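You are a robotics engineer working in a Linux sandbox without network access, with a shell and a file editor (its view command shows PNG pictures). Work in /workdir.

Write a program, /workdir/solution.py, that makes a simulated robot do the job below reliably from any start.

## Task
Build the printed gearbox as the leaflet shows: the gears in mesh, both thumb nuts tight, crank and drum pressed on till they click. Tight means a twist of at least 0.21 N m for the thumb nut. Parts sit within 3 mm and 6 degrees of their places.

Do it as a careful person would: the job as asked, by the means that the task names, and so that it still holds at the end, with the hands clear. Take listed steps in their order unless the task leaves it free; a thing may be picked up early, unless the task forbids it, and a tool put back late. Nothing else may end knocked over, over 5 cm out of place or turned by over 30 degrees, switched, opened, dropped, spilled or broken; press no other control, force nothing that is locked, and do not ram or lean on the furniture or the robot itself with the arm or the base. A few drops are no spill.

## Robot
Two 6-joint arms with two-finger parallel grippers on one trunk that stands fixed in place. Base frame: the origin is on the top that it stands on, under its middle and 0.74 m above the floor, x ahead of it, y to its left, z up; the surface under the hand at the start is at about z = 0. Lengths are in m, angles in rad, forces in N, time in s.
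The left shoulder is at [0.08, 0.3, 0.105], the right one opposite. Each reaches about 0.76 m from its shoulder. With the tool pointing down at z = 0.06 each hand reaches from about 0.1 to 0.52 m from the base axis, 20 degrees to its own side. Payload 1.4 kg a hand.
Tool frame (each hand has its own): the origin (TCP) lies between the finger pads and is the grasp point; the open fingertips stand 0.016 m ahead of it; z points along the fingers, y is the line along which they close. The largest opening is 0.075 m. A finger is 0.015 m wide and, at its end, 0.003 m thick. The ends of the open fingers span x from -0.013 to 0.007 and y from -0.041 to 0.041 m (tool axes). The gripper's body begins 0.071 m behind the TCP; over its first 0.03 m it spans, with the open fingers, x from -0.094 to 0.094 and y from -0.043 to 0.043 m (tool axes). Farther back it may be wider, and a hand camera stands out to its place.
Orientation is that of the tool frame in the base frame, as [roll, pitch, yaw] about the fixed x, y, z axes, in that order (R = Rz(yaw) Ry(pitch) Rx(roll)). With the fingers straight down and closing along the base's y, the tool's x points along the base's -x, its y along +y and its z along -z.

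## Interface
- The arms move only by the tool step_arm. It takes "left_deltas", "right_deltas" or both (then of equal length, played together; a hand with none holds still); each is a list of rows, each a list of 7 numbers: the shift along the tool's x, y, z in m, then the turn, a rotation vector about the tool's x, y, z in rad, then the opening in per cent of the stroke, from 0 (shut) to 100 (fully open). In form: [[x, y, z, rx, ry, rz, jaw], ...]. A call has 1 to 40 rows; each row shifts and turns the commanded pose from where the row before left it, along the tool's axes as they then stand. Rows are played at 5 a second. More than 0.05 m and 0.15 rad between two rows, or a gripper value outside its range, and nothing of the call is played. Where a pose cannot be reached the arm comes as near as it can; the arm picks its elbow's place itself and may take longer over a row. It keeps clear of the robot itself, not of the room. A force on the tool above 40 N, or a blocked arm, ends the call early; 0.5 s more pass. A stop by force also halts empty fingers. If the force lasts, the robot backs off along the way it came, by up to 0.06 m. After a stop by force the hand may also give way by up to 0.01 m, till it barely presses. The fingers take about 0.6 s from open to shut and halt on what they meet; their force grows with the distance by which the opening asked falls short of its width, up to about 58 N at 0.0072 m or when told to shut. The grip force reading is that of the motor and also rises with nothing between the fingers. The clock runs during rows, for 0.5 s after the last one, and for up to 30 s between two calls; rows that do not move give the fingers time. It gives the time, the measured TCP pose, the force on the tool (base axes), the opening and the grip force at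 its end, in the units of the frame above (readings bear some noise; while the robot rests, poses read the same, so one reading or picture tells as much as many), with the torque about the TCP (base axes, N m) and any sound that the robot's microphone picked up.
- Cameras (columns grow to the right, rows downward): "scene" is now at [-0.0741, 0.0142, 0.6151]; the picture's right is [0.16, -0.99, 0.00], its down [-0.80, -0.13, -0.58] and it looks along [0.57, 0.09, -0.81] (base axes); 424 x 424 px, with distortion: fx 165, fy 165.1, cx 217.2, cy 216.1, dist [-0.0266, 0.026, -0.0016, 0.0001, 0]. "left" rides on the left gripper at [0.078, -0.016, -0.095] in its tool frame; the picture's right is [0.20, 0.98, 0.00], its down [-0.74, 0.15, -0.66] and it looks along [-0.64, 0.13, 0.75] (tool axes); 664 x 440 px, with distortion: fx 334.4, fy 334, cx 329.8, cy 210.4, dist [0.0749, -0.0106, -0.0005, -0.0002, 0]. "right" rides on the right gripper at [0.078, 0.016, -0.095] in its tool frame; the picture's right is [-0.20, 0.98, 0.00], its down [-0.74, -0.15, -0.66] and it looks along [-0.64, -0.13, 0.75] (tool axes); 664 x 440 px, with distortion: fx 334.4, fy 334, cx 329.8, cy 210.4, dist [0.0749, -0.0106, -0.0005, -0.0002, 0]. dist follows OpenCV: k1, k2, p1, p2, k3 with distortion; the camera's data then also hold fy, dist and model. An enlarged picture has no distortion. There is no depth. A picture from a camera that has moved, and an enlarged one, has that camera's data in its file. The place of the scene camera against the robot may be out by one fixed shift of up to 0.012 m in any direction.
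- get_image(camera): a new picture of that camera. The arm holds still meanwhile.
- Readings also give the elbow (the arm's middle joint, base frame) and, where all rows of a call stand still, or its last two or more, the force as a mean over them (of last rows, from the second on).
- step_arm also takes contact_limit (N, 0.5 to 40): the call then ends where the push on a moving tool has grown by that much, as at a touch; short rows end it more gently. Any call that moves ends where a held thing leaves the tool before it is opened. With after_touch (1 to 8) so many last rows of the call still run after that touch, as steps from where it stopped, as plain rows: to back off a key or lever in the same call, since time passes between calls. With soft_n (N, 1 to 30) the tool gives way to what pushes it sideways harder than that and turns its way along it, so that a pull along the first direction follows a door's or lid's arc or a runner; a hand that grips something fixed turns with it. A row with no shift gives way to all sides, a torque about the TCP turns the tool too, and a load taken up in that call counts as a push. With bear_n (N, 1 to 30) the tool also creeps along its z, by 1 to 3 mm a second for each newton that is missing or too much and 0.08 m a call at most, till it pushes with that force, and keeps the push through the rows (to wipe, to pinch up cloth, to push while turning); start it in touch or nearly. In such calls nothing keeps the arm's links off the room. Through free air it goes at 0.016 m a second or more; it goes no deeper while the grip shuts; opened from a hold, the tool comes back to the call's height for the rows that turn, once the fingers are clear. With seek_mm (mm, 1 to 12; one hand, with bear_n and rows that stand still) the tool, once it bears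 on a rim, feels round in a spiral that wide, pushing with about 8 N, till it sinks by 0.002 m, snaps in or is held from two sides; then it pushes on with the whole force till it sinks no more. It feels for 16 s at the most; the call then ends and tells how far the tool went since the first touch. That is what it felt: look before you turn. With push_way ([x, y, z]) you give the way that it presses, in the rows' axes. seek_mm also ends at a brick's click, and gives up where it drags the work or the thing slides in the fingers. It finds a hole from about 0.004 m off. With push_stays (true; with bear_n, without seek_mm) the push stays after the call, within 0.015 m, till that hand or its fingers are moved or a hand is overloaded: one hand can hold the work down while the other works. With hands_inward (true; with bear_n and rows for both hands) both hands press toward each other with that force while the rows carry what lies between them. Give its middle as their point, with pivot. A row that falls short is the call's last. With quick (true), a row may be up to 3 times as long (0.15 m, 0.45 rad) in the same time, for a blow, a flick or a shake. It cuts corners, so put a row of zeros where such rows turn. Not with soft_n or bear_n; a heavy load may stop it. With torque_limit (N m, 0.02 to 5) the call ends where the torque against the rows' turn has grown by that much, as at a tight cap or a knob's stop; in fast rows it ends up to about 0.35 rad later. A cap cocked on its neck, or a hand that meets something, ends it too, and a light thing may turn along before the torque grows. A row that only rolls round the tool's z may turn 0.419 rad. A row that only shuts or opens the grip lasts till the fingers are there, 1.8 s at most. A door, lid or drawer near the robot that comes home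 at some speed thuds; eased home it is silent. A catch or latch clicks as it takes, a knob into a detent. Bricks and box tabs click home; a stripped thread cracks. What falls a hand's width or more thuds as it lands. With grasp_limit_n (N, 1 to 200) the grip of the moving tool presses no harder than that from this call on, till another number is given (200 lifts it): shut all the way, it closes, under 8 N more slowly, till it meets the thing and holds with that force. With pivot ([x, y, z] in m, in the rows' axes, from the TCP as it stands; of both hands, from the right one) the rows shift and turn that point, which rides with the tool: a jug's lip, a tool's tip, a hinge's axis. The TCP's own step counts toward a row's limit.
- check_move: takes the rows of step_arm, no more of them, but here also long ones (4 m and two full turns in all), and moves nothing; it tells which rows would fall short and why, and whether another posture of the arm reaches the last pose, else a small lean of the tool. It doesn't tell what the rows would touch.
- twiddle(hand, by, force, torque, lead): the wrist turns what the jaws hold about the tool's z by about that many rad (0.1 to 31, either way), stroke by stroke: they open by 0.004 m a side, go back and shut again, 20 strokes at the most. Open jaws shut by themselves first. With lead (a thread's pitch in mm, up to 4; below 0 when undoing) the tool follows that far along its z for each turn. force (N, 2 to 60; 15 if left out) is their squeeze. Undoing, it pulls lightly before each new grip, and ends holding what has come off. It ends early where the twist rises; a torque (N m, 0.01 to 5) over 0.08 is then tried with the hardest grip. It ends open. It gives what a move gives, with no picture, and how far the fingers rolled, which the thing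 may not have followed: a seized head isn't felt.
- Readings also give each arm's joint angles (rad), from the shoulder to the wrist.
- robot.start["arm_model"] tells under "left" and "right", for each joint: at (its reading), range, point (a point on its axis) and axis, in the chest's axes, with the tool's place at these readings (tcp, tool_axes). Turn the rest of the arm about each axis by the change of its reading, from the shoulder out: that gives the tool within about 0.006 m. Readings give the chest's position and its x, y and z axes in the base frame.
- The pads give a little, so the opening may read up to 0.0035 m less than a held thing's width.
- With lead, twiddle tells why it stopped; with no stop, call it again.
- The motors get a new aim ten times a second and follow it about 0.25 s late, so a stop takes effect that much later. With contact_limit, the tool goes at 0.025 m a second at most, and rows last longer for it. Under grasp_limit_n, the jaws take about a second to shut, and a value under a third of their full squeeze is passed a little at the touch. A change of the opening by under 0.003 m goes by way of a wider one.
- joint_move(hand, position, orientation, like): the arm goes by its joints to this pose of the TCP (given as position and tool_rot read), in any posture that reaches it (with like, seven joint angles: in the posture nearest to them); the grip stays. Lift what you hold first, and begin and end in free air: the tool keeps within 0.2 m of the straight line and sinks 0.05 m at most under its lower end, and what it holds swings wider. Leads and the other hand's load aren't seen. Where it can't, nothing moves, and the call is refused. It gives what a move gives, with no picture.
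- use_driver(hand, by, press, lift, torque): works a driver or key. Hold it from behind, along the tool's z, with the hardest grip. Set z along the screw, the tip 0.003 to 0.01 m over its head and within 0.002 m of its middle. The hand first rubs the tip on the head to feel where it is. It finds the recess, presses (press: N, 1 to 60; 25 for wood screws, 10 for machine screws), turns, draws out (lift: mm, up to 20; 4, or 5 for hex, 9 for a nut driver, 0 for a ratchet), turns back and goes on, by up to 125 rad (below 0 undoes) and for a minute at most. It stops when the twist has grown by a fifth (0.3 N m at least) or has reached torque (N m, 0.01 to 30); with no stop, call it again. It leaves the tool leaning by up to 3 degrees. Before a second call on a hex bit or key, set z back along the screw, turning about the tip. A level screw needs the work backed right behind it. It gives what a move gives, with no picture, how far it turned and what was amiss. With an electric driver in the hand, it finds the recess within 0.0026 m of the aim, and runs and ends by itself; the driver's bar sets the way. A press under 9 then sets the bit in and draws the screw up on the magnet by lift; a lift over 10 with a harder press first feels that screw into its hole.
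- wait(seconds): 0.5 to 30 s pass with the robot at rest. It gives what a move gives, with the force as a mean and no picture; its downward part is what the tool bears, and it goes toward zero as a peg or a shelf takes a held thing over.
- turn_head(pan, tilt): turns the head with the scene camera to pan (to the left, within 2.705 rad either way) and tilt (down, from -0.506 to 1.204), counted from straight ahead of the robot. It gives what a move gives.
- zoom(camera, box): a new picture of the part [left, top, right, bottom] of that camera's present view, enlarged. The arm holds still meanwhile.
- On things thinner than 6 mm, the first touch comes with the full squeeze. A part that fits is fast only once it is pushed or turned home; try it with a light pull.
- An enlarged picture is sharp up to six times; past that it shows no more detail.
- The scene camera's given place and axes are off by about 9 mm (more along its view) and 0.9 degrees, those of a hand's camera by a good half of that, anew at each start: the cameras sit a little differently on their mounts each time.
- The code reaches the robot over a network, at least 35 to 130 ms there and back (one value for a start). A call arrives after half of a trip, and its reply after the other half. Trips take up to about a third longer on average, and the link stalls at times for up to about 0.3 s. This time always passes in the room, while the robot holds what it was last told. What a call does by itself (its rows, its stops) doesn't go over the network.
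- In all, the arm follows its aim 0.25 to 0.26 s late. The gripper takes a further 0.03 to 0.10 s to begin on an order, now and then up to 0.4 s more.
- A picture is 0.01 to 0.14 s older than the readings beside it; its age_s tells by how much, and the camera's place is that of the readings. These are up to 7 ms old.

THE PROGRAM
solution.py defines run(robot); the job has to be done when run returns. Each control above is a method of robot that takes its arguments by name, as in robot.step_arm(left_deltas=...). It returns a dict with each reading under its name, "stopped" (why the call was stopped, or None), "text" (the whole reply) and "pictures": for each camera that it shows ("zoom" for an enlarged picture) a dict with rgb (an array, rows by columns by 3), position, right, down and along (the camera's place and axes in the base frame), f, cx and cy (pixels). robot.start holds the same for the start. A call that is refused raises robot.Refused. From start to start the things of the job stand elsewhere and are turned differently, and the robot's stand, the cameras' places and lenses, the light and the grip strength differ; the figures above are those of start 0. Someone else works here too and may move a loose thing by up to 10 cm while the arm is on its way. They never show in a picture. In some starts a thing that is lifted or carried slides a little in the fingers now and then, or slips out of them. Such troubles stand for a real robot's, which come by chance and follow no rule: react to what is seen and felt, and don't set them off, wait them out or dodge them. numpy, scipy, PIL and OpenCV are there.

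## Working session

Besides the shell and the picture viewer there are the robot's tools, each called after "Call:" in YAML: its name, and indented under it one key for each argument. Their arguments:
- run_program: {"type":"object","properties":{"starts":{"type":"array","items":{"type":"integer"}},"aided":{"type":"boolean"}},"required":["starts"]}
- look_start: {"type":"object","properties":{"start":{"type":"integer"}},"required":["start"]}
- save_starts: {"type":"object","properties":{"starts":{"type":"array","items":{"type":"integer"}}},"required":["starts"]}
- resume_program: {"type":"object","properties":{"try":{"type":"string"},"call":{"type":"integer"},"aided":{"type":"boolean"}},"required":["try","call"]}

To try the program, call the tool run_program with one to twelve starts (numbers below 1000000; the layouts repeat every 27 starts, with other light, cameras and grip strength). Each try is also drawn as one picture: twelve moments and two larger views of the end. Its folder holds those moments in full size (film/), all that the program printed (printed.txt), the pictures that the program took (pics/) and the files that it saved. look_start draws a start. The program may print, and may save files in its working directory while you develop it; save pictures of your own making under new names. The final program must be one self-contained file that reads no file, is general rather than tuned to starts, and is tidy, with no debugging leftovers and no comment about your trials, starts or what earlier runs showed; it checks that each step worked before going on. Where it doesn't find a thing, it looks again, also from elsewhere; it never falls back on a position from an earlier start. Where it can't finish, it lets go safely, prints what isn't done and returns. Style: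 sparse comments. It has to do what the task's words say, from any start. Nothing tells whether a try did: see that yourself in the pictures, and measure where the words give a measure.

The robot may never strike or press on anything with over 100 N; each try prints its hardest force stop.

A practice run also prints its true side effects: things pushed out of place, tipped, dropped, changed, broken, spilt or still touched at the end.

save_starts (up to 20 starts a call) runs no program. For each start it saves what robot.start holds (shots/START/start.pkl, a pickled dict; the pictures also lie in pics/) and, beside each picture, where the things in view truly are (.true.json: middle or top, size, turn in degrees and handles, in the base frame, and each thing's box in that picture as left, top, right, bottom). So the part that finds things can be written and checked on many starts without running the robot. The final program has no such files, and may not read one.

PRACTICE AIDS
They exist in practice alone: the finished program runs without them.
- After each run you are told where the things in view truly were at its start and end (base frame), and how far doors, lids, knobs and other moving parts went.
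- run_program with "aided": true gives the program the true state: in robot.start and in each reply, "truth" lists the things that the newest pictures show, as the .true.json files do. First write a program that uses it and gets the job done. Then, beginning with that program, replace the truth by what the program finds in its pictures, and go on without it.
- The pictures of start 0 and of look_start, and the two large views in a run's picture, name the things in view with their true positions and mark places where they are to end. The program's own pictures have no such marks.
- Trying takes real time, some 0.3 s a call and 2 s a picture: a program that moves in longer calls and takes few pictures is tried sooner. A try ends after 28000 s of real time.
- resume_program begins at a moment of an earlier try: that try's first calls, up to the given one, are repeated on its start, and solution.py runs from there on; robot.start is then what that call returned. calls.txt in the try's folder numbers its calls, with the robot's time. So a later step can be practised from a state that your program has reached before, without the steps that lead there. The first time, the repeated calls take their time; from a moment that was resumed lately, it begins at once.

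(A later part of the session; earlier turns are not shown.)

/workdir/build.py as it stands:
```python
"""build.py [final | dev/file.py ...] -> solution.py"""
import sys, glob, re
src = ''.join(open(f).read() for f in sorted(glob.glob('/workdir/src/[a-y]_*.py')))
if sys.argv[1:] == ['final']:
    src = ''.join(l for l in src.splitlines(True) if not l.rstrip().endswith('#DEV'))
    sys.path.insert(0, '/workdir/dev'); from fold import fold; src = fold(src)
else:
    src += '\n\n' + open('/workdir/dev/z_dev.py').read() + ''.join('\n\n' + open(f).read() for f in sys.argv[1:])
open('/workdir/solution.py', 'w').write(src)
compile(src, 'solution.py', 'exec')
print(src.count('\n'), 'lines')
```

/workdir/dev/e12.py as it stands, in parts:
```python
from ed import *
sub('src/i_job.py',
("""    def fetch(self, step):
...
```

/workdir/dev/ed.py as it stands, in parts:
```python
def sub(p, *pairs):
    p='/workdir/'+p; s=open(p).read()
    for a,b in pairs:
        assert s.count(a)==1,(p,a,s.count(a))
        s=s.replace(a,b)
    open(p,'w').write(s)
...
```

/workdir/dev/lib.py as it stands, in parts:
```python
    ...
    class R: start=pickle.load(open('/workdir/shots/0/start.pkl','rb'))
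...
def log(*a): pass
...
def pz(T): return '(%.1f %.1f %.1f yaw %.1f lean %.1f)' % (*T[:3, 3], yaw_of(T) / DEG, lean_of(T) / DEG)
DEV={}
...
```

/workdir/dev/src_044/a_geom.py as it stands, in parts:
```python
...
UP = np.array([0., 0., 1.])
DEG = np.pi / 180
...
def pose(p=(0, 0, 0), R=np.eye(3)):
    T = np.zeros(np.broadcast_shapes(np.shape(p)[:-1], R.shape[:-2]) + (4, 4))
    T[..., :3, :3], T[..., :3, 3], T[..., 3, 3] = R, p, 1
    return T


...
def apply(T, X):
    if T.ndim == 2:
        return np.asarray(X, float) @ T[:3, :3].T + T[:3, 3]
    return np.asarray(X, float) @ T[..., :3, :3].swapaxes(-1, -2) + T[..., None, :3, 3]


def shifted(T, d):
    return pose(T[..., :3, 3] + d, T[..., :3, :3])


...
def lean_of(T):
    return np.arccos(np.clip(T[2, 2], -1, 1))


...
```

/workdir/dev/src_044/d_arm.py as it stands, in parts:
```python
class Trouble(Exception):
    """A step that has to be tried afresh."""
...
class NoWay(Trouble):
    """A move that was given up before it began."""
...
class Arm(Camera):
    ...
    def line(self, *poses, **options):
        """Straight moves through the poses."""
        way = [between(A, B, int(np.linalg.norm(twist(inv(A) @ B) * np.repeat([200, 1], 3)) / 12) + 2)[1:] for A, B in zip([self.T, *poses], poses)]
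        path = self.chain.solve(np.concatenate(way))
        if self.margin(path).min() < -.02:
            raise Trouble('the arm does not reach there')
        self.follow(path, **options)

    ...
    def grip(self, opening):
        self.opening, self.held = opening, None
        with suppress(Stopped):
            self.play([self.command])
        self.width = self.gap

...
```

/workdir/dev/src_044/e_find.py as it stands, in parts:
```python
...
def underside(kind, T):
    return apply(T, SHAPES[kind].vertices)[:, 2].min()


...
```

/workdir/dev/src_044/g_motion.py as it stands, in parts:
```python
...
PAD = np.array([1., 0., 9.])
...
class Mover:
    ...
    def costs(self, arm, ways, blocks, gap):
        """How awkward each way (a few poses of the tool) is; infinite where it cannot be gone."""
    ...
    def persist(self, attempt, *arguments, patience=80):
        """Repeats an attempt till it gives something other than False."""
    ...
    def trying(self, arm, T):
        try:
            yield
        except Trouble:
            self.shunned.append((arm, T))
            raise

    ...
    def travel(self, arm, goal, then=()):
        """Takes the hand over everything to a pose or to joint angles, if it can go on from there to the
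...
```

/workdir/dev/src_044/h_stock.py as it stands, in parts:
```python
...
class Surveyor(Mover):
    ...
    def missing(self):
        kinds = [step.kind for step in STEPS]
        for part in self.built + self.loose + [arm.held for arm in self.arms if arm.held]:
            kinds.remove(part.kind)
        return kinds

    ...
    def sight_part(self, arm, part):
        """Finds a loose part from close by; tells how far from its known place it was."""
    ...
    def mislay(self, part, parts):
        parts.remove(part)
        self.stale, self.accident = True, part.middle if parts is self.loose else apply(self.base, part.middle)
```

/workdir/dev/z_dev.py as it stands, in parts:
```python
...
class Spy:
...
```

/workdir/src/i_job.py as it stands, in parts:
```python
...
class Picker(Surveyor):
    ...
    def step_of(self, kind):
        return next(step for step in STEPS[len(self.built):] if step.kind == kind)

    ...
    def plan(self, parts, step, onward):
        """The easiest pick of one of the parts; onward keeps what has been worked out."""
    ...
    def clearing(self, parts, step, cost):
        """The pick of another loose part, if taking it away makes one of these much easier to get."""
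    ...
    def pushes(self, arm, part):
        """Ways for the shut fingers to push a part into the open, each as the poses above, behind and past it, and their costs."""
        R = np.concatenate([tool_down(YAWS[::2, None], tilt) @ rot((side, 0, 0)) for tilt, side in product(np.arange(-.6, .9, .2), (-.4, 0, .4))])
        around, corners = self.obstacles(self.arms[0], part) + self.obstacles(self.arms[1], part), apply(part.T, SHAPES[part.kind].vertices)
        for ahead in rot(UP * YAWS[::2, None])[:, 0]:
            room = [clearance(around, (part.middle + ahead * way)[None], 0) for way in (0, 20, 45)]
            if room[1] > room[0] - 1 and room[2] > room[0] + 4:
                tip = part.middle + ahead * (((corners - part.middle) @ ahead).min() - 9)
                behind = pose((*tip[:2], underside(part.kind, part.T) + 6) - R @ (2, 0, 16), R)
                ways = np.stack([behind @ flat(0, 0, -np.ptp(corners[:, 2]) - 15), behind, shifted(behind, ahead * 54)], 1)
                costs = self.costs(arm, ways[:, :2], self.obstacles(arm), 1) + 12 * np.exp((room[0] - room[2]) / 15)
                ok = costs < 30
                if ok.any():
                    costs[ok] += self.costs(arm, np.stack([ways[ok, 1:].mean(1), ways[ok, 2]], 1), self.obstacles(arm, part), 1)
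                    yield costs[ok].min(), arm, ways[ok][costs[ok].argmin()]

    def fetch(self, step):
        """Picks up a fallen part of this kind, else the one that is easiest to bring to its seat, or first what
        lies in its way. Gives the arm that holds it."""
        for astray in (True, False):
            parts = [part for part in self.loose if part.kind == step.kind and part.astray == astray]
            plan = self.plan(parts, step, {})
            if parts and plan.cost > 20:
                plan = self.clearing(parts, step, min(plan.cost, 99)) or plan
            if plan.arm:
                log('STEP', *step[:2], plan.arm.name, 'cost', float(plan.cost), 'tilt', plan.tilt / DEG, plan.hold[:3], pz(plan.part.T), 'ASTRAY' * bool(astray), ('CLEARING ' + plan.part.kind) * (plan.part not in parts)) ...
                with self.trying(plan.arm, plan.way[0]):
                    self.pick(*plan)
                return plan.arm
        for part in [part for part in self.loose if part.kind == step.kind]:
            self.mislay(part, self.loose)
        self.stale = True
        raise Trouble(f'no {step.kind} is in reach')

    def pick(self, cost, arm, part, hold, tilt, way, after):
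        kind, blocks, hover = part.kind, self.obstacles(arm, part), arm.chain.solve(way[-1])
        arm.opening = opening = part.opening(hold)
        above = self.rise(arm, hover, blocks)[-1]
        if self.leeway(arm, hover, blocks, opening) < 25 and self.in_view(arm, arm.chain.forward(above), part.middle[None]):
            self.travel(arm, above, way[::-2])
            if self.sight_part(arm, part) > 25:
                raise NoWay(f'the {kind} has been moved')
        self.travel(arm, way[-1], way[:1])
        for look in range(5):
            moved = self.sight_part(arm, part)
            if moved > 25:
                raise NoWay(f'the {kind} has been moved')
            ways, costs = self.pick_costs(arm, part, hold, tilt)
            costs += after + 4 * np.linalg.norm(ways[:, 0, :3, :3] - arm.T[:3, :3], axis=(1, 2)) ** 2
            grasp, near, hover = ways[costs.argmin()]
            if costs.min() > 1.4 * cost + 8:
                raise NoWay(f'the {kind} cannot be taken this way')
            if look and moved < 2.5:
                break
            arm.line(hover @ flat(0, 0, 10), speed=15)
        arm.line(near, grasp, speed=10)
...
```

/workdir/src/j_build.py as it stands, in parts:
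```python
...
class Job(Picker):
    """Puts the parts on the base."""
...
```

```bash
cd /workdir; cat src/d_arm.py; cat dev/t52.py; cat dev/x19.py; cat dev/x21.py
```

```text
class Trouble(Exception):
    """A step that has to be tried afresh."""


class Stopped(Trouble):
    """A move that ended before its goal."""


class Dropped(Stopped):
    """A move during which the part left the fingers."""

    def __init__(self, kind, place):
        super().__init__(f'the {kind} slipped out of the fingers')
        self.place = place


class NoWay(Trouble):
    """A move that was given up before it began."""


class Calibration:
    """A Kalman filter over what the readings leave out. For each arm: the camera's mount, six joint offsets
    and three sags. Then the scene camera's mount, and the turn and place of the gearbox base."""
    BASE = slice(36, 39)

    def __init__(self):
        arm = np.r_[[.5 * DEG] * 3, 3.5, 3.5, 4.5, np.array([2.5] * 6 + [1.3, 1.3, 1.]) * DEG]
        self.x, self.cover = np.zeros(39), np.diag(np.r_[arm, arm, [.8 * DEG] * 3, 7, 7, 10, 0, 0, 0] ** 2)

    @property
    def base(self):
        yaw, x, y = self.x[self.BASE]
        return flat(x, y, 0, yaw)

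    def set_base(self, T):
        self.x[self.BASE], self.cover[self.BASE], self.cover[:, self.BASE] = (yaw_of(T), *T[:2, 3]), 0, 0
        self.loosen_base(10, 40)

    def loosen_base(self, degrees, mm):
        self.cover[self.BASE, self.BASE] += np.diag([degrees * DEG, mm, mm]) ** 2

    def update(self, H, miss, noise):
        S = H @ self.cover @ H.T
        surprise = miss @ np.linalg.solve(S + noise, miss) / len(miss)
        gain = np.linalg.solve(S + noise * max(1, surprise / 3), H @ self.cover).T
        self.x += gain @ miss
        self.cover -= gain @ H @ self.cover
        self.cover = (self.cover + self.cover.T) / 2


class Camera:
    """A camera whose true pose is learnt from what it sees."""

    def __init__(self, robot, name, calibration, states):
        self.robot, self.name, self.calibration, self.states = robot, name, calibration, states
        self.lens = robot.start['pictures'][name]
        self.table = table_chroma(self.lens)

    @property
    def slip(self):
        return untwist(self.calibration.x[self.states[:6]])

    def zoom(self, point, span):
        """The whole picture, or span mm around a point."""
        lens, size = self.lens, np.array(self.lens['rgb'].shape[1::-1])
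        corner, extent = np.zeros(2), size
        if point is not None:
            X = apply(inv(self.camera), point)
            ray = X[:2] / max(X[2], 20)
            extent = size * np.clip(2 * span * lens['f'] / max(X[2], 20) / size[1], 1 / 6, 1)
            middle = ray * (1 + lens['dist'][0] * min(ray @ ray, 1)) * lens['f'] + (lens['cx'], lens['cy'])
            corner = np.clip(middle - extent / 2, 0, size - extent)
        return self.robot.zoom(camera=self.name, box=[float(v) for v in (*corner, *(corner + extent))])

    def twists(self):
        """How the camera moves in the room with each state of the calibration."""
        G = np.zeros((6, len(self.calibration.x)))
        G[:, self.states[:6]] = adjoint(self.camera)
        return G

    def effects(self, T, is_base):
        """How something at T seems to move, along its own axes, with each state of the calibration."""
        H = -adjoint(inv(T)) @ self.twists()
        if is_base:
            H[2, -3], H[3:5, -2:] = 1, T[:2, :2].T
        return H

    def doubt(self, T, is_base=False):
        H = self.effects(T, is_base)
        return np.sqrt(np.diag(H @ self.calibration.cover @ H.T)) / np.repeat([DEG, 1], 3)

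    def learn(self, view, fit, place=None):
        """Takes in the sight of the base, or of something upright on the table near a place; gives its pose after that."""
        is_base = place is None
        expected = self.calibration.base if is_base else flat(*place[:2], 0, yaw_of(fit.T))
        H = self.effects(expected, is_base)
        play = H[:, self.states[6:12]] * .13 * DEG
        doubt = np.array([.1 * DEG] * 3 + [.4] * 3 if is_base else [.1 * DEG, .1 * DEG, 1e3, 5, 5, .4])
        noise = fit.cover * (1 if is_base else 4) + play @ play.T + np.diag(doubt ** 2)
        self.calibration.update(H, twist(inv(expected) @ fit.T), noise)
        seen = inv(view.camera) @ fit.T
        view.camera = self.camera
        return view.camera @ seen


class Head(Camera):
    def __init__(self, robot, calibration):
        super().__init__(robot, 'scene', calibration, np.arange(30, 36))
        self.mount = camera_of(self.lens)

    @property
    def camera(self):
        return self.mount @ self.slip

    def look(self, point=None, span=0.):
        view = View(self.zoom(point, span)['pictures']['zoom'], self.table)
        self.mount, view.camera = view.camera, view.camera @ self.slip
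        return view


class Arm(Camera):
    """One arm and its camera. Its poses and joint angles are the true ones, as far as they are known."""
    PLAY = np.array([.14, 0, 0, 0, .14, 0]) * DEG
    LAG = np.array([.08, .25, .2, .4, .5, .55]) * DEG + PLAY

    def __init__(self, robot, hand, calibration):
        super().__init__(robot, hand, calibration, np.arange(15) + (0 if hand == 'left' else 15))
        self.chain = Chain(robot.start['arm_model'][hand], np.array(robot.start['chest position']) * 1e3)
        self.angles, self.slack, self.bias, self.lag = np.zeros((4, 6))
        self.held, self.width, self.adrift, self.clicks = None, 0., False, 0
        self.read(robot.start)
        self.command, self.opening = self.reading, 75.
        self.mount = inv(self.reading) @ camera_of(self.lens)
        self.limbs = self.cover_limbs()

    def cover_limbs(self):
        """Balls (x, y, z, radius) around the upper arm, the forearm and the wrist in the square posture."""
        _, shoulder, elbow, pitch, hinge, roll = self.chain.points
        axis = np.array([roll[0], roll[1], hinge[2]])
        housing = [(elbow + (x, -y, z), elbow + (x, y, z), 2, r) for x, y, z, r in ((0, 30, 0, 48), (0, 32, 68, 50), (45, 18, 64, 44))]
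        runs = [[(shoulder + 60 * UP, elbow, 6, 44)], [*housing, (elbow + 50 * UP, pitch, 7, 42)],
                [(pitch - 40 * UP, axis, 2, 38), (axis, axis + (76, 0, 0), 4, 40)]]
        return [np.vstack([np.c_[np.linspace(a, b, n), np.full(n, r)] for a, b, n, r in link]) for link in runs]

    def balls(self, q, gap=None):
        """Centres and radii of balls around the arm: as it is, with its load, or else empty and open by gap."""
        M, hand = self.chain.links(q), hand_balls(min(gap or self.gap, 75), self.mount)
        if self.held and gap is None:
            corners = SHAPES[self.held.kind].outermost
            hand = np.vstack([hand, np.c_[apply(self.held.T, corners), np.ones(len(corners))]])
        parts = [(M[5] @ self.chain.tcp, hand), *zip(M[1:4], self.limbs)]
        return np.concatenate([apply(T, b[:, :3]) for T, b in parts], -2), np.concatenate([b[:, 3] for _, b in parts])

    def links(self):
        """Centres and radii of the balls around the upper arm and the forearm."""
        return [values[-sum(map(len, self.limbs)):-len(self.limbs[-1])] for values in self.balls(self.q)]

    def read(self, reply):
        get = lambda name: np.array(reply[f'{self.name}_{name}'])
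        self.note(pose(get('position') * 1e3, Rotation.from_euler('xyz', get('tool_rot')).as_matrix()), get('joint angles')[Chain.USED])
        self.gap, self.torque = get('finger_gap') * 1e3, get('torque')
        self.force = get('wrist_force')  #DEV
        self.clicks += bool(re.search('heard: .*(snap|click)', reply['text']))
        return reply

    def note(self, reading, angles):
        self.reading, finer = reading, self.chain.solve(reading)
        self.turn_motors(finer if np.abs(finer - angles).max() < .05 else angles)

    def turn_motors(self, angles):
        self.slack, self.angles = np.clip(self.slack + self.angles - angles, -self.PLAY, self.PLAY), angles

    def error(self, q):
        x = self.calibration.x[self.states[6:]]
        error = x[:6] + 0 * q
        error[..., 1:4] += x[6:9] * self.chain.levers(q)
        return error

    @property
    def q(self):
        return self.angles + self.error(self.angles) + self.slack

    @property
    def T(self):
        return self.chain.forward(self.q)

    @property
    def eye(self):
        """The camera in the tool's frame."""
        return self.mount @ self.slip

    @property
    def camera(self):
        return self.T @ self.eye

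    def margin(self, q):
        return self.chain.margin(q - self.error(q))

    def rows(self, poses):
        """The rows for these poses, rounded as the robot takes them, and where they end."""
        rows, end = [], self.command
        for T in poses:
            turn, shift = np.round(twist(inv(end) @ T).reshape(2, 3) / [[1], [1e3]], 4)
            rows.append([*map(float, shift), *map(float, turn), float(min(self.opening / .75, 100))])
            end = end @ pose(shift * 1e3, rot(turn))
        return rows, end

    def play(self, poses, **options):
        rows, self.command = self.rows(poses)
        reply = self.read(self.robot.step_arm(**{self.name + '_deltas': rows}, **options))
        stop = reply['stopped'] or 'out of reach' * ('out of reach' in reply['text'])
        if stop:
            self.command, self.adrift = self.reading, True
        if self.held and (self.gap < self.width - 4 or 'left the tool' in stop):
            drop = Dropped(self.held.kind, self.T[:3, 3] * (1, 1, 0))
            self.grip(self.width + 8)
            raise drop
        if stop:
            raise Stopped(stop)

    def follow(self, path, speed=35., spin=.11, free=True, **options):
        """Runs through the joint angles of path, gently at both ends, making up for the joints' friction."""
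        path = np.vstack([self.q, path])
        path = np.vstack([np.linspace(a, b, 8, endpoint=False) for a, b in zip(path, path[1:])] + [path[-1]])
        T = self.chain.forward(path)
        turn = np.linalg.norm(rotvec(T[:-1, :3, :3].swapaxes(1, 2) @ T[1:, :3, :3]), axis=1)
        run = np.r_[0, np.cumsum(np.maximum(np.linalg.norm(np.diff(T[:, :3, 3], axis=0), axis=1) / speed, turn / spin) + 1e-9)]
        count = int(run[-1] + 2) if run[-1] < 2 else int(run[-1] + 3.3)
        pace = np.minimum(.33 * np.minimum(np.arange(count) + 1, count - np.arange(count)), 1)
        goals = np.stack([np.interp(np.cumsum(pace) / pace.sum() * run[-1], run, q) for q in path.T], 1)
        motors, aims = goals - self.error(goals - self.error(goals)), []
        for step, motor in zip(np.diff(goals, axis=0, prepend=path[:1]), motors):
            self.lag = np.clip(self.lag + 8 * step, -self.LAG, self.LAG)
            aims.append(np.clip(motor + self.lag + self.bias, self.chain.limits[:, 0] + .004, self.chain.limits[:, 1] - .004))
        poses = self.bridged(list(self.chain.forward(np.array(aims + aims[-1:] * (speed < 20)))))
        for motor in motors[:-2]:
            self.turn_motors(motor)
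        for k in range(0, len(poses), 40):
            self.play(poses[k:k + 40], **options)
        DEV.setdefault('moves', []).append((self.name, path[0], path[-1], self.q, aims[-1] - self.angles, self.lag, self.bias, free, speed, self.gap))  #DEV
        if free:
            self.bias = np.clip(self.bias + .5 * (path[-1] - self.q), -3 * DEG, 3 * DEG)

    def bridged(self, poses):
        """Fills in rows wherever one would be too long."""
        filled = []
        for A, B in zip([self.command, *poses], poses):
            step = twist(inv(A) @ B)
            filled += list(between(A, B, int(max(np.linalg.norm(step[:3]) / .148, np.linalg.norm(step[3:]) / 49)) + 2)[1:])
        return filled

    def line(self, *poses, **options):
        """Straight moves through the poses."""
        way = [between(A, B, int(np.linalg.norm(twist(inv(A) @ B) * np.repeat([200, 1], 3)) / 12) + 2)[1:] for A, B in zip([self.T, *poses], poses)]
        path = self.chain.solve(np.concatenate(way))
        if self.margin(path).min() < -.02:
            raise Trouble('the arm does not reach there')
        self.follow(path, **options)

    def settle(self, T, point=(0, 0, 0), tolerance=.8, tries=4):
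        """Nudges the tool till one of its points is over where it would be at T."""
        for _ in range(tries):
            miss = apply(T, point) - apply(self.T, point)
            if np.hypot(*miss[:2]) < tolerance and abs(miss[2]) < 2.5:
                break
            self.line(T, speed=15)

    def regain(self):
        """Tells the arm its pose outright after the robot has shifted the commanded one by itself."""
        if self.adrift:
            position, turn = self.command[:3, 3] / 1e3, Rotation.from_matrix(self.command[:3, :3]).as_euler('xyz')
            with suppress(self.robot.Refused):
                self.read(self.robot.joint_move(hand=self.name, position=position.tolist(), orientation=turn.tolist(),
                                                like=np.insert(self.angles, 2, 0.).tolist()))
                self.adrift = False

    def grip(self, opening):
        self.opening, self.held = opening, None
        with suppress(Stopped):
            self.play([self.command])
        self.width = self.gap

    def look(self, point=None, span=0.):
        view = View(self.zoom(point, span)['pictures']['zoom'], self.table)
        self.note(view.camera @ inv(self.mount), self.angles)
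        view.camera = self.camera
        doubt = np.sqrt(np.diag(self.calibration.cover)[self.states[3:5]].max())
        view.hide(fingers(self.gap) + [PALM], self.T, view.f / 115 * (.3 + doubt))
        return view

    def twists(self):
        points, axes = self.chain.lines(self.q)
        joints = np.c_[axes, np.cross(points, axes)].T
        G = super().twists()
        G[:, self.states[6:]] = np.c_[joints, joints[:, 1:4] * self.chain.levers(self.angles)]
        return G

    def find_fingers(self, view):
        """Fixes the camera's mount by the outline of the open fingers."""
        bare = view.fork(0)
        bare.hide([PALM], self.T, 25)
        shape = Shape([(v, 'black', False) for v in fingers(self.gap)])
        fit = max((Fit(bare, shape, self.T, (.5, .5, .5, 4, 4, 4), reach) for reach in (24, 12)), key=lambda f: f.count)
        if fit.share < .5:
            return False
        H = np.zeros((6, len(self.calibration.x)))
        H[:, self.states[:6]] = -adjoint(self.eye)
        self.calibration.update(H, twist(inv(self.T) @ fit.T), fit.cover + np.diag([.5 * DEG] * 3 + [.7, .4, 1.2]) ** 2)
        view.camera = self.camera
        return True
from lib import *
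job=load_job('044_start115',0); job.shunned=[]; job.loose=[]
for a in job.arms: a.held=None
job.room.walls=job.room.walls[1:]
for kind,x,y in [('input pinion',131,307),('short spacer',120,300),('short spacer',120,330),('short spacer',128,300),('short spacer',105,345),('short spacer',120,270),('pillar',120,300),('pillar',120,330),('short spacer',0,300),('short spacer',0,340),('short spacer',-45,10),('short spacer',0,56),('thumb nut',126,310),('thumb nut',126,-310),('short spacer',120,-330)]:
    part=Part(kind,flat(x,y)); job.loose=[part]; t=time.time()
    o=sorted([p for a in job.arms for p in job.pushes(a,part)],key=lambda p:p[0])
    print(kind,x,y,'%.1fs'%(time.time()-t),len(o),' | '.join('%s c%.1f dir %s lean %.0f'%(a.name,c,np.round(unit(w[2,:2,3]-w[1,:2,3]),1),lean_of(-w[1])/DEG) for c,a,w in o[:3]),flush=True)
RNG = np.random.default_rng()
class Job(Job):
    drop = None
    def travel(self, arm, goal, then=()):
        if not (arm.held and arm.held.kind == self.drop): return super().travel(arm, goal, then)
        kind = arm.held.kind
        def play(poses, **options):
            del arm.play
            n = max(min(int(RNG.integers(6, 13)), len(poses) - 2), 1)
            rows, arm.command = arm.rows(poses[:n + 2])
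            for r in rows[n:]: r[6] = min(100., (arm.gap + 8) / .75)
            arm.read(self.robot.step_arm(**{arm.name + '_deltas': rows}))
            self.drop = None
            log('DROPPED', kind, 'at', pz(arm.T))
            arm.play([arm.command]); arm.play([arm.command])
            raise Stopped('not dropped')
        arm.play = play
        try: return super().travel(arm, goal, then)
        finally: arm.__dict__.pop('play', None)
    chosen = None
    def mount(self, step):
        DEV['collect'] = True
        if self.chosen is None:
            self.chosen = {int(RNG.integers(7, 11)), *map(int, RNG.choice([0, 1, 2, 3, 4, 5, 6, 11, 12, 13, 14, 15], 2, replace=False))}
            log('CHOSEN', [STEPS[i].kind for i in sorted(self.chosen)])
        if STEPS.index(step) in self.chosen:
            self.chosen.remove(STEPS.index(step)); self.drop = step.kind
        done = super().mount(step)
        if done: log('RECOVERED / mounted', step.kind)
        return done
class Job(Job):
    def insert(self, arm, goal, lift):
        goal = super().insert(arm, goal, lift)
        if arm.held.kind == 'crank':
            swing = RNG.choice([-9, -6, 6, 9]); log('SWUNG', -swing)
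            arm.line(spun(goal, apply(goal, arm.held.T[:3, 3]), swing * DEG), speed=6, free=False)
        return goal
```

```bash
cd /workdir; grep -n "STEP\|TROUBLE\|check \|CLEARING" runs/045_start125/log.txt | tail -50 | cut -c1-200; cat dev/z_dev.py
```

```text
245:[196 393s] STEP input pinion A left cost 205.68 tilt -20.00 (16, 26, 0.0) (130.9 306.1 4.6 yaw 80.6 lean 0.0)  
247:[198 401s] TROUBLE NoWay('there is no free way') 
248:[198 401s] STEP input pinion A left cost 209.22 tilt -10.00 (16, 26, 0.0) (130.9 306.1 4.6 yaw 80.6 lean 0.0)  
249:[199 401s]   check 17 left hand would fall short: row 17 (row 17: the arm would meet the robot's body; short by 0.011 m and 0.0 rad; no clear posture reaches the last pose from here; it does with 
250:[199 401s] TROUBLE NoWay('there is no free way') 
251:[199 401s] STEP input pinion A left cost 212.11 tilt -20.00 (16, 26, 0.0) (130.9 306.1 4.6 yaw 80.6 lean 0.0)  
253:[201 410s] TROUBLE NoWay('there is no free way') 
254:[201 410s] STEP input pinion A left cost 215.65 tilt -10.00 (16, 26, 0.0) (130.9 306.1 4.6 yaw 80.6 lean 0.0)  
255:[202 410s]   check 17 left hand would fall short: row 17 (row 17: the arm would meet the robot's body; short by 0.011 m and 0.0 rad; no clear posture reaches the last pose from here; it does with 
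256:[202 410s] TROUBLE NoWay('there is no free way') 
257:[202 410s] STEP input pinion A left cost 218.54 tilt -20.00 (16, 26, 0.0) (130.9 306.1 4.6 yaw 80.6 lean 0.0)  
259:[204 418s] TROUBLE NoWay('there is no free way') 
260:[204 418s] STEP input pinion A left cost 222.08 tilt -10.00 (16, 26, 0.0) (130.9 306.1 4.6 yaw 80.6 lean 0.0)  
261:[205 418s]   check 17 left hand would fall short: row 17 (row 17: the arm would meet the robot's body; short by 0.011 m and 0.0 rad; no clear posture reaches the last pose from here; it does with 
262:[205 418s] TROUBLE NoWay('there is no free way') 
263:[205 418s] STEP input pinion A left cost 224.97 tilt -20.00 (16, 26, 0.0) (130.9 306.1 4.6 yaw 80.6 lean 0.0)  
265:[207 426s] TROUBLE NoWay('there is no free way') 
266:[207 426s] STEP input pinion A left cost 228.50 tilt -10.00 (16, 26, 0.0) (130.9 306.1 4.6 yaw 80.6 lean 0.0)  
267:[208 426s]   check 17 left hand would fall short: row 17 (row 17: the arm would meet the robot's body; short by 0.01 m and 0.0 rad; no clear posture reaches the last pose from here; it does with t
268:[208 426s] TROUBLE NoWay('there is no free way') 
269:[208 426s] STEP input pinion A left cost 231.40 tilt -20.00 (16, 26, 0.0) (130.9 306.1 4.6 yaw 80.6 lean 0.0)  
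271:[210 435s] TROUBLE NoWay('there is no free way') 
272:[210 435s] STEP input pinion A left cost 234.93 tilt -10.00 (16, 26, 0.0) (130.9 306.1 4.6 yaw 80.6 lean 0.0)  
273:[211 435s]   check 17 left hand would fall short: row 17 (row 17: the arm would meet the robot's body; short by 0.01 m and 0.0 rad; no clear posture reaches the last pose from here; it does with t
274:[211 435s] TROUBLE NoWay('there is no free way') 
275:[211 435s] STEP input pinion A left cost 237.82 tilt -20.00 (16, 26, 0.0) (130.9 306.1 4.6 yaw 80.6 lean 0.0)  
277:[213 443s] TROUBLE NoWay('there is no free way') 
278:[213 443s] STEP input pinion A left cost 241.36 tilt -10.00 (16, 26, 0.0) (130.9 306.1 4.6 yaw 80.6 lean 0.0)  
279:[214 443s]   check 17 left hand would fall short: row 17 (row 17: the arm would meet the robot's body; short by 0.01 m and 0.0 rad; no clear posture reaches the last pose from here; it does with t
280:[214 443s] TROUBLE NoWay('there is no free way') 
281:[214 443s] STEP input pinion A left cost 244.25 tilt -20.00 (16, 26, 0.0) (130.9 306.1 4.6 yaw 80.6 lean 0.0)  
283:[216 452s] TROUBLE NoWay('there is no free way') 
284:[216 452s] STEP input pinion A left cost 247.79 tilt -10.00 (16, 26, 0.0) (130.9 306.1 4.6 yaw 80.6 lean 0.0)  
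285:[217 452s]   check 17 left hand would fall short: row 17 (row 17: the arm would meet the robot's body; short by 0.01 m and 0.0 rad; no clear posture reaches the last pose from here; it does with t
286:[217 452s] TROUBLE NoWay('there is no free way') 
287:[217 452s] STEP input pinion A left cost 250.68 tilt -20.00 (16, 26, 0.0) (130.9 306.1 4.6 yaw 80.6 lean 0.0)  
289:[219 460s] TROUBLE NoWay('there is no free way') 
290:[219 460s] STEP input pinion A left cost 254.22 tilt -10.00 (16, 26, 0.0) (130.9 306.1 4.6 yaw 80.6 lean 0.0)  
291:[220 460s]   check 17 left hand would fall short: row 17 (row 17: the arm would meet the robot's body; short by 0.011 m and 0.0 rad; no clear posture reaches the last pose from here; it does with 
292:[220 460s] TROUBLE NoWay('there is no free way') 
293:[220 460s] STEP input pinion A left cost 257.11 tilt -20.00 (16, 26, 0.0) (130.9 306.1 4.6 yaw 80.6 lean 0.0)  
295:[222 468s] TROUBLE NoWay('there is no free way') 
296:[222 468s] STEP input pinion A left cost 260.65 tilt -10.00 (16, 26, 0.0) (130.9 306.1 4.6 yaw 80.6 lean 0.0)  
297:[223 468s]   check 17 left hand would fall short: row 17 (row 17: the arm would meet the robot's body; short by 0.011 m and 0.0 rad; no clear posture reaches the last pose from here; it does with 
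298:[223 468s] TROUBLE NoWay('there is no free way') 
299:[223 468s] STEP input pinion A left cost 263.54 tilt -20.00 (16, 26, 0.0) (130.9 306.1 4.6 yaw 80.6 lean 0.0)  
301:[225 477s] TROUBLE NoWay('there is no free way') 
302:[225 477s] STEP input pinion A left cost 267.08 tilt -10.00 (16, 26, 0.0) (130.9 306.1 4.6 yaw 80.6 lean 0.0)  
303:[226 477s]   check 17 left hand would fall short: row 17 (row 17: the arm would meet the robot's body; short by 0.01 m and 0.0 rad; no clear posture reaches the last pose from here; it does with t
304:[226 477s] TROUBLE NoWay('there is no free way') 
import time, pickle, os, sys, traceback
np.set_printoptions(precision=1, suppress=True, linewidth=220)
LOG = open('log.txt', 'w')
DEV = dict(t=0., calls=0, pics=0, truth=[], start=time.time())
def log(*a):
    print('[%d %.0fs]' % (DEV['calls'], DEV['t']), *['%.2f' % x if isinstance(x, (float, np.floating)) else x for x in a], file=LOG, flush=True)
def wrap(a, period=2 * np.pi):
    return (a + period / 2) % period - period / 2
def keep(name, obj):
    os.makedirs('keep', exist_ok=True)
    pickle.dump(obj, open('keep/%03d_%s.pkl' % (DEV['calls'], name), 'wb'))
def pz(T):
    return '(%.1f %.1f %.1f yaw %.1f lean %.1f)' % (*T[:3, 3], yaw_of(T) / DEG, lean_of(T) / DEG)
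def show(view, fits, scale=1, crop=None, gamma=.7):
    im = cv2.resize((255*(view.rgb/255.)**gamma).astype(np.uint8), None, fx=scale, fy=scale, interpolation=cv2.INTER_CUBIC)
    b = cv2.resize(view.blind, im.shape[1::-1]) > 0; im[b] = im[b] * .7 + np.array([50, 0, 0])
    for f in fits:
        if not hasattr(f, 'X'): continue
        P = view.project(apply(f.M, f.X)) if hasattr(f, 'M') else view.pixel(apply(f.T, f.X))
        for p, m, w, c in zip(P, f.miss, f.weight, f.colour):
            col = (255, 0, 0) if abs(m) > 1.2 or w < .2 else (0, 255, 255) if c >= 0 else (255, 255, 0)
            x, y = np.round((p + .5) * scale - .5).astype(int); im[max(y,0):max(y + 2, 0), max(x,0):max(x + 2, 0)] = col
    return im
def snap(name, view, *fits):
    os.makedirs('snap', exist_ok=True)
    cv2.imwrite('snap/%03d_%s.jpg' % (DEV['calls'], name.replace(' ', '_')), show(view, [f for f in fits if f is not None])[..., ::-1], [1, 90])
class Spy:
    def __init__(s, robot):
        s.robot, s.start, s.Refused = robot, robot.start, robot.Refused
        DEV['truth'] = robot.start.get('truth', [])
    def __getattr__(s, name):
        def call(**kw):
            r = getattr(s.robot, name)(**kw)
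            DEV['calls'] += 1; DEV['t'] = r.get('t', DEV['t']); DEV['reply'] = r
            if r.get('truth'): DEV['truth'] = r['truth']
            if r.get('pictures'):
                os.makedirs('raw', exist_ok=True)
                p = dict(list(r['pictures'].values())[0]); p['rgb'] = cv2.imencode('.png', p['rgb'])[1]
                pickle.dump({**r, 'pictures': p}, open('raw/%03d.pkl' % DEV['calls'], 'wb'))
            extra = [l for l in r['text'].split('\n') if l and not l.startswith(('stopped in', 't:', 'left_', 'right_', 'chest', 'head', 'left joints allow', 'right joints allow', 'stops so far'))]
            if name not in ('zoom', 'check_move') and (extra or r.get('stopped')):
                log('   <', name, {k: v for k, v in kw.items() if 'deltas' not in k}, r.get('stopped'), ' / '.join(extra)[:600])
            return r
        return call
def truth(kind, near=None):
    name = {'base': 'gearbox base', 'cover': 'gearbox cover'}.get(kind, kind)
    c = [t for t in DEV['truth'] if t['name'] == name]
    if not c: return 'no truth'
    t = min(c, key=lambda t: 0 if near is None else np.linalg.norm(np.array(t['centre']) * 1e3 - near))
    d = np.array(t['centre']) * 1e3
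    return 'truth %s%s yaw %s tilt %s' % (d, '' if near is None else ' err %s' % (near - d), t.get('yaw'), t.get('tilt'))

class JobPickler(pickle.Pickler):
    def persistent_id(s, o):
        if isinstance(o, Spy): return 'spy'
        if isinstance(o, type) and globals().get(o.__name__) is o and o.__module__ == __name__: return o.__name__
def keep_job(job, name='job'):
    os.makedirs('keep', exist_ok=True)
    for c in [job.head, *job.arms]:
        c.lens = {k: (np.broadcast_to(np.uint8(0), v.shape) if k == 'rgb' else v) for k, v in c.lens.items()}
    JobPickler(open('keep/%03d_%s.pkl' % (DEV['calls'], name), 'wb')).dump(job)
def load_job(spy, run, call, name='job'):
    import glob
    class U(pickle.Unpickler):
        def persistent_load(s, k): return spy if k == 'spy' else globals()[k]
    DEV['calls'] = call
    return U(open(glob.glob('/workdir/runs/%s/keep/%03d_%s.pkl' % (run, call, name))[0], 'rb')).load()
```

```bash
cd /workdir/dev; cat > e90.py <<'EOF'
from ed import *
sub('src/i_job.py',
("""                behind = pose((*tip[:2], underside(part.kind, part.T) + 6) - R @ (2, 0, 16), R)
""","""                behind = pose((*tip[:2], underside(part.kind, part.T) + 3.5) + np.outer(np.abs(R[:, 2, :2]) @ (7, 3), UP) - R @ (0, 0, 16), R)
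"""),
("""                    yield costs[ok].min(), arm, ways[ok][costs[ok].argmin()]
""","""                    yield costs[ok].min(), arm, part, ways[ok][costs[ok].argmin()]

    def nudge(self, parts):
        \"\"\"Pushes one of these parts, which the fingers cannot get around, into the open if there is a way to.\"\"\"
        pushes = [push for arm, part in product(self.arms, parts) for push in self.pushes(arm, part) if push[0] < 40]
        if pushes:
            _, arm, part, way = min(pushes, key=lambda push: push[0])
            log('NUDGE', part.kind, arm.name, 'cost', float(_), pz(part.T), 'along', way[2, :3, 3] - way[1, :3, 3], 'lean', lean_of(-way[0]) / DEG)  #DEV
            with self.trying(arm, way[0]):
                arm.opening, before = 40, part.middle
                self.travel(arm, way[0], way[1:])
                self.confirm(arm, part)
                above, behind, past = shifted(way, part.middle - before)
                arm.grip(1)
                arm.line(above, behind, speed=10)
                self.mislay(part, self.loose)
                try:
                    arm.line(past, speed=6, free=False)
                    log('  pushed', apply(arm.T, PAD) - apply(past, PAD), arm.force)  #DEV
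                finally:
                    arm.line(behind, above, speed=10, free=False)
                raise Trouble(f'the {part.kind} had to be pushed into the open')

    def confirm(self, arm, part):
        \"\"\"Makes sure that a part is still about where it was; tells how far off it is.\"\"\"
        moved = self.sight_part(arm, part)
        if moved > 25:
            raise NoWay(f'the {part.kind} has been moved')
        return moved
"""),
("""                plan = self.clearing(parts, step, min(plan.cost, 99)) or plan
""","""                plan = self.clearing(parts, step, min(plan.cost, 99)) or plan
            if plan.cost > 45:
                self.nudge(parts)
"""),
("""            if self.sight_part(arm, part) > 25:
                raise NoWay(f'the {kind} has been moved')
""","""            self.confirm(arm, part)
"""),
("""            moved = self.sight_part(arm, part)
            if moved > 25:
                raise NoWay(f'the {kind} has been moved')
            ways,""","""            moved = self.confirm(arm, part)
            ways,"""),
)
EOF
python3 e90.py; cd ..; sed -i 's/for c,a,w in o\[:3\]/for c,a,_,w in o[:3]/' dev/t52.py; cd dev; timeout 500 python3 t52.py; cat ../src/a_geom.py | sed -n 1,80p
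```

```text
input pinion 131 307 2.0s 6 left c10.7 dir [ 0.3 -1. ] lean 32 | left c14.4 dir [0.3 1. ] lean 32 | left c15.8 dir [-0.1  1. ] lean 25
short spacer 120 300 2.1s 4 left c47.6 dir [-0.1 -1. ] lean 32 | left c52.8 dir [-0.1  1. ] lean 32 | right cinf dir [-0.1  1. ] lean 32
short spacer 120 330 1.5s 3 left c13.8 dir [ 0.7 -0.7] lean 32 | left c17.4 dir [-0.1  1. ] lean 32 | left c21.7 dir [ 0.3 -1. ] lean 32
short spacer 128 300 1.9s 7 left c13.0 dir [ 0.3 -1. ] lean 32 | left c13.5 dir [0.3 1. ] lean 32 | left c17.1 dir [-0.1  1. ] lean 32
short spacer 105 345 1.0s 1 left c26.6 dir [ 0.7 -0.7] lean 32
short spacer 120 270 2.4s 7 left c13.7 dir [0.7 0.7] lean 32 | left c17.4 dir [-0.1 -1. ] lean 32 | left c19.4 dir [0.3 1. ] lean 32
pillar 120 300 1.8s 4 left c47.7 dir [-0.1 -1. ] lean 32 | left c56.3 dir [-0.1  1. ] lean 32 | right cinf dir [-0.1  1. ] lean 32
pillar 120 330 2.0s 3 left c15.7 dir [ 0.7 -0.7] lean 32 | left c19.1 dir [-0.1  1. ] lean 32 | left c23.5 dir [ 0.3 -1. ] lean 32
short spacer 0 300 1.8s 2 left c37.3 dir [-0.1 -1. ] lean 32 | left cinf dir [-0.1  1. ] lean 32
short spacer 0 340 1.1s 4 left c17.0 dir [-0.8 -0.6] lean 32 | left c18.1 dir [-0.5 -0.9] lean 32 | left c25.6 dir [-0.1  1. ] lean 32
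short spacer -45 10 3.9s 11 left c10.4 dir [-0.1  1. ] lean 32 | left c10.8 dir [-0.5  0.9] lean 32 | left c13.7 dir [0.3 1. ] lean 32
short spacer 0 56 4.3s 11 left c8.3 dir [-1.   0.2] lean 32 | left c10.1 dir [0.9 0.4] lean 23 | left c11.2 dir [0.7 0.7] lean 32
thumb nut 126 310 2.1s 5 left c17.9 dir [ 0.3 -1. ] lean 32 | left c17.9 dir [-0.1  1. ] lean 32 | left c30.6 dir [0.3 1. ] lean 32
thumb nut 126 -310 1.5s 5 right c18.1 dir [0.3 1. ] lean 32 | right c18.3 dir [-0.1 -1. ] lean 32 | right c31.2 dir [ 0.3 -1. ] lean 32
short spacer 120 -330 1.2s 3 right c13.9 dir [0.7 0.7] lean 32 | right c17.7 dir [-0.1 -1. ] lean 32 | right c21.8 dir [0.3 1. ] lean 32
"""Builds the printed gearbox. Lengths are in mm, poses are 4 x 4 matrices."""
import re
from collections import namedtuple
from contextlib import contextmanager, suppress
from copy import copy
from itertools import accumulate, product

import cv2
import numpy as np
from scipy.linalg import eigh
from scipy.spatial import ConvexHull
from scipy.spatial.transform import Rotation

UP = np.array([0., 0., 1.])
DEG = np.pi / 180


def rot(w):
    w = np.asarray(w, float)
    if w.ndim == 1:
        return cv2.Rodrigues(w)[0]
    return Rotation.from_rotvec(w.reshape(-1, 3)).as_matrix().reshape(*w.shape, 3)


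def rotvec(R):
    return Rotation.from_matrix(R).as_rotvec()


def pose(p=(0, 0, 0), R=np.eye(3)):
    T = np.zeros(np.broadcast_shapes(np.shape(p)[:-1], R.shape[:-2]) + (4, 4))
    T[..., :3, :3], T[..., :3, 3], T[..., 3, 3] = R, p, 1
    return T


def flat(x, y, z=0., yaw=0.):
    return pose((x, y, z), rot(np.multiply.outer(yaw, UP)))


def inv(T):
    return pose(-T[:3, :3].T @ T[:3, 3], T[:3, :3].T)


def apply(T, X):
    if T.ndim == 2:
        return np.asarray(X, float) @ T[:3, :3].T + T[:3, 3]
    return np.asarray(X, float) @ T[..., :3, :3].swapaxes(-1, -2) + T[..., None, :3, 3]


def shifted(T, d):
    return pose(T[..., :3, 3] + d, T[..., :3, :3])


def spun(T, centre, angle):
    """T turned clockwise, as seen from above, about the upright through centre."""
    return flat(*centre, -np.asarray(angle)) @ pose(-centre) @ T


def twist(T):
    return np.r_[rotvec(T[:3, :3]), T[:3, 3]]


def untwist(x):
    return pose(x[3:], rot(x[:3]))


def adjoint(T):
    R = T[:3, :3]
    return np.block([[R, 0 * R], [np.cross(T[:3, 3], R.T).T, R]])


def between(A, B, count):
    """Poses on the straight way from A to B, both included."""
    k = np.linspace(0, 1, count)[:, None]
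    return pose(A[:3, 3] + k * (B[:3, 3] - A[:3, 3]), A[:3, :3] @ rot(k * rotvec(A[:3, :3].T @ B[:3, :3])))


def unit(v):
    return v / np.maximum(np.linalg.norm(v, axis=-1, keepdims=True), 1e-12)
```

```bash
cd /workdir; cat > dev/x22.py <<'EOF'
def run(robot):
    robot = Spy(robot)
    job = Job(robot)
    DEV['job'], DEV['aided'] = job, bool(DEV['truth'])
    job.persist(job.begin)
    done = []
    for k in range(4):
        try:
            if job.stale: job.persist(job.survey)
            log('MISSING', job.missing())
            parts = [p for p in job.loose if p.kind not in done and p.kind != 'cover']
            cost = lambda p: job.plan([p], job.step_of(p.kind), {}).cost
            part = max(parts, key=cost); done.append(part.kind)
            log('FORCE', part.kind, pz(part.T), float(cost(part)))
            job.nudge([part])
            log('no push')
        except Trouble as t:
            log('TROUBLE', repr(t))
    if job.stale: job.persist(job.survey)
    log('MISSING', job.missing(), [(p.kind, pz(p.T)) for p in job.loose if p.kind in done])
    job.persist(job.retire)
EOF
python3 build.py dev/x22.py
```

```text
2362 lines
```

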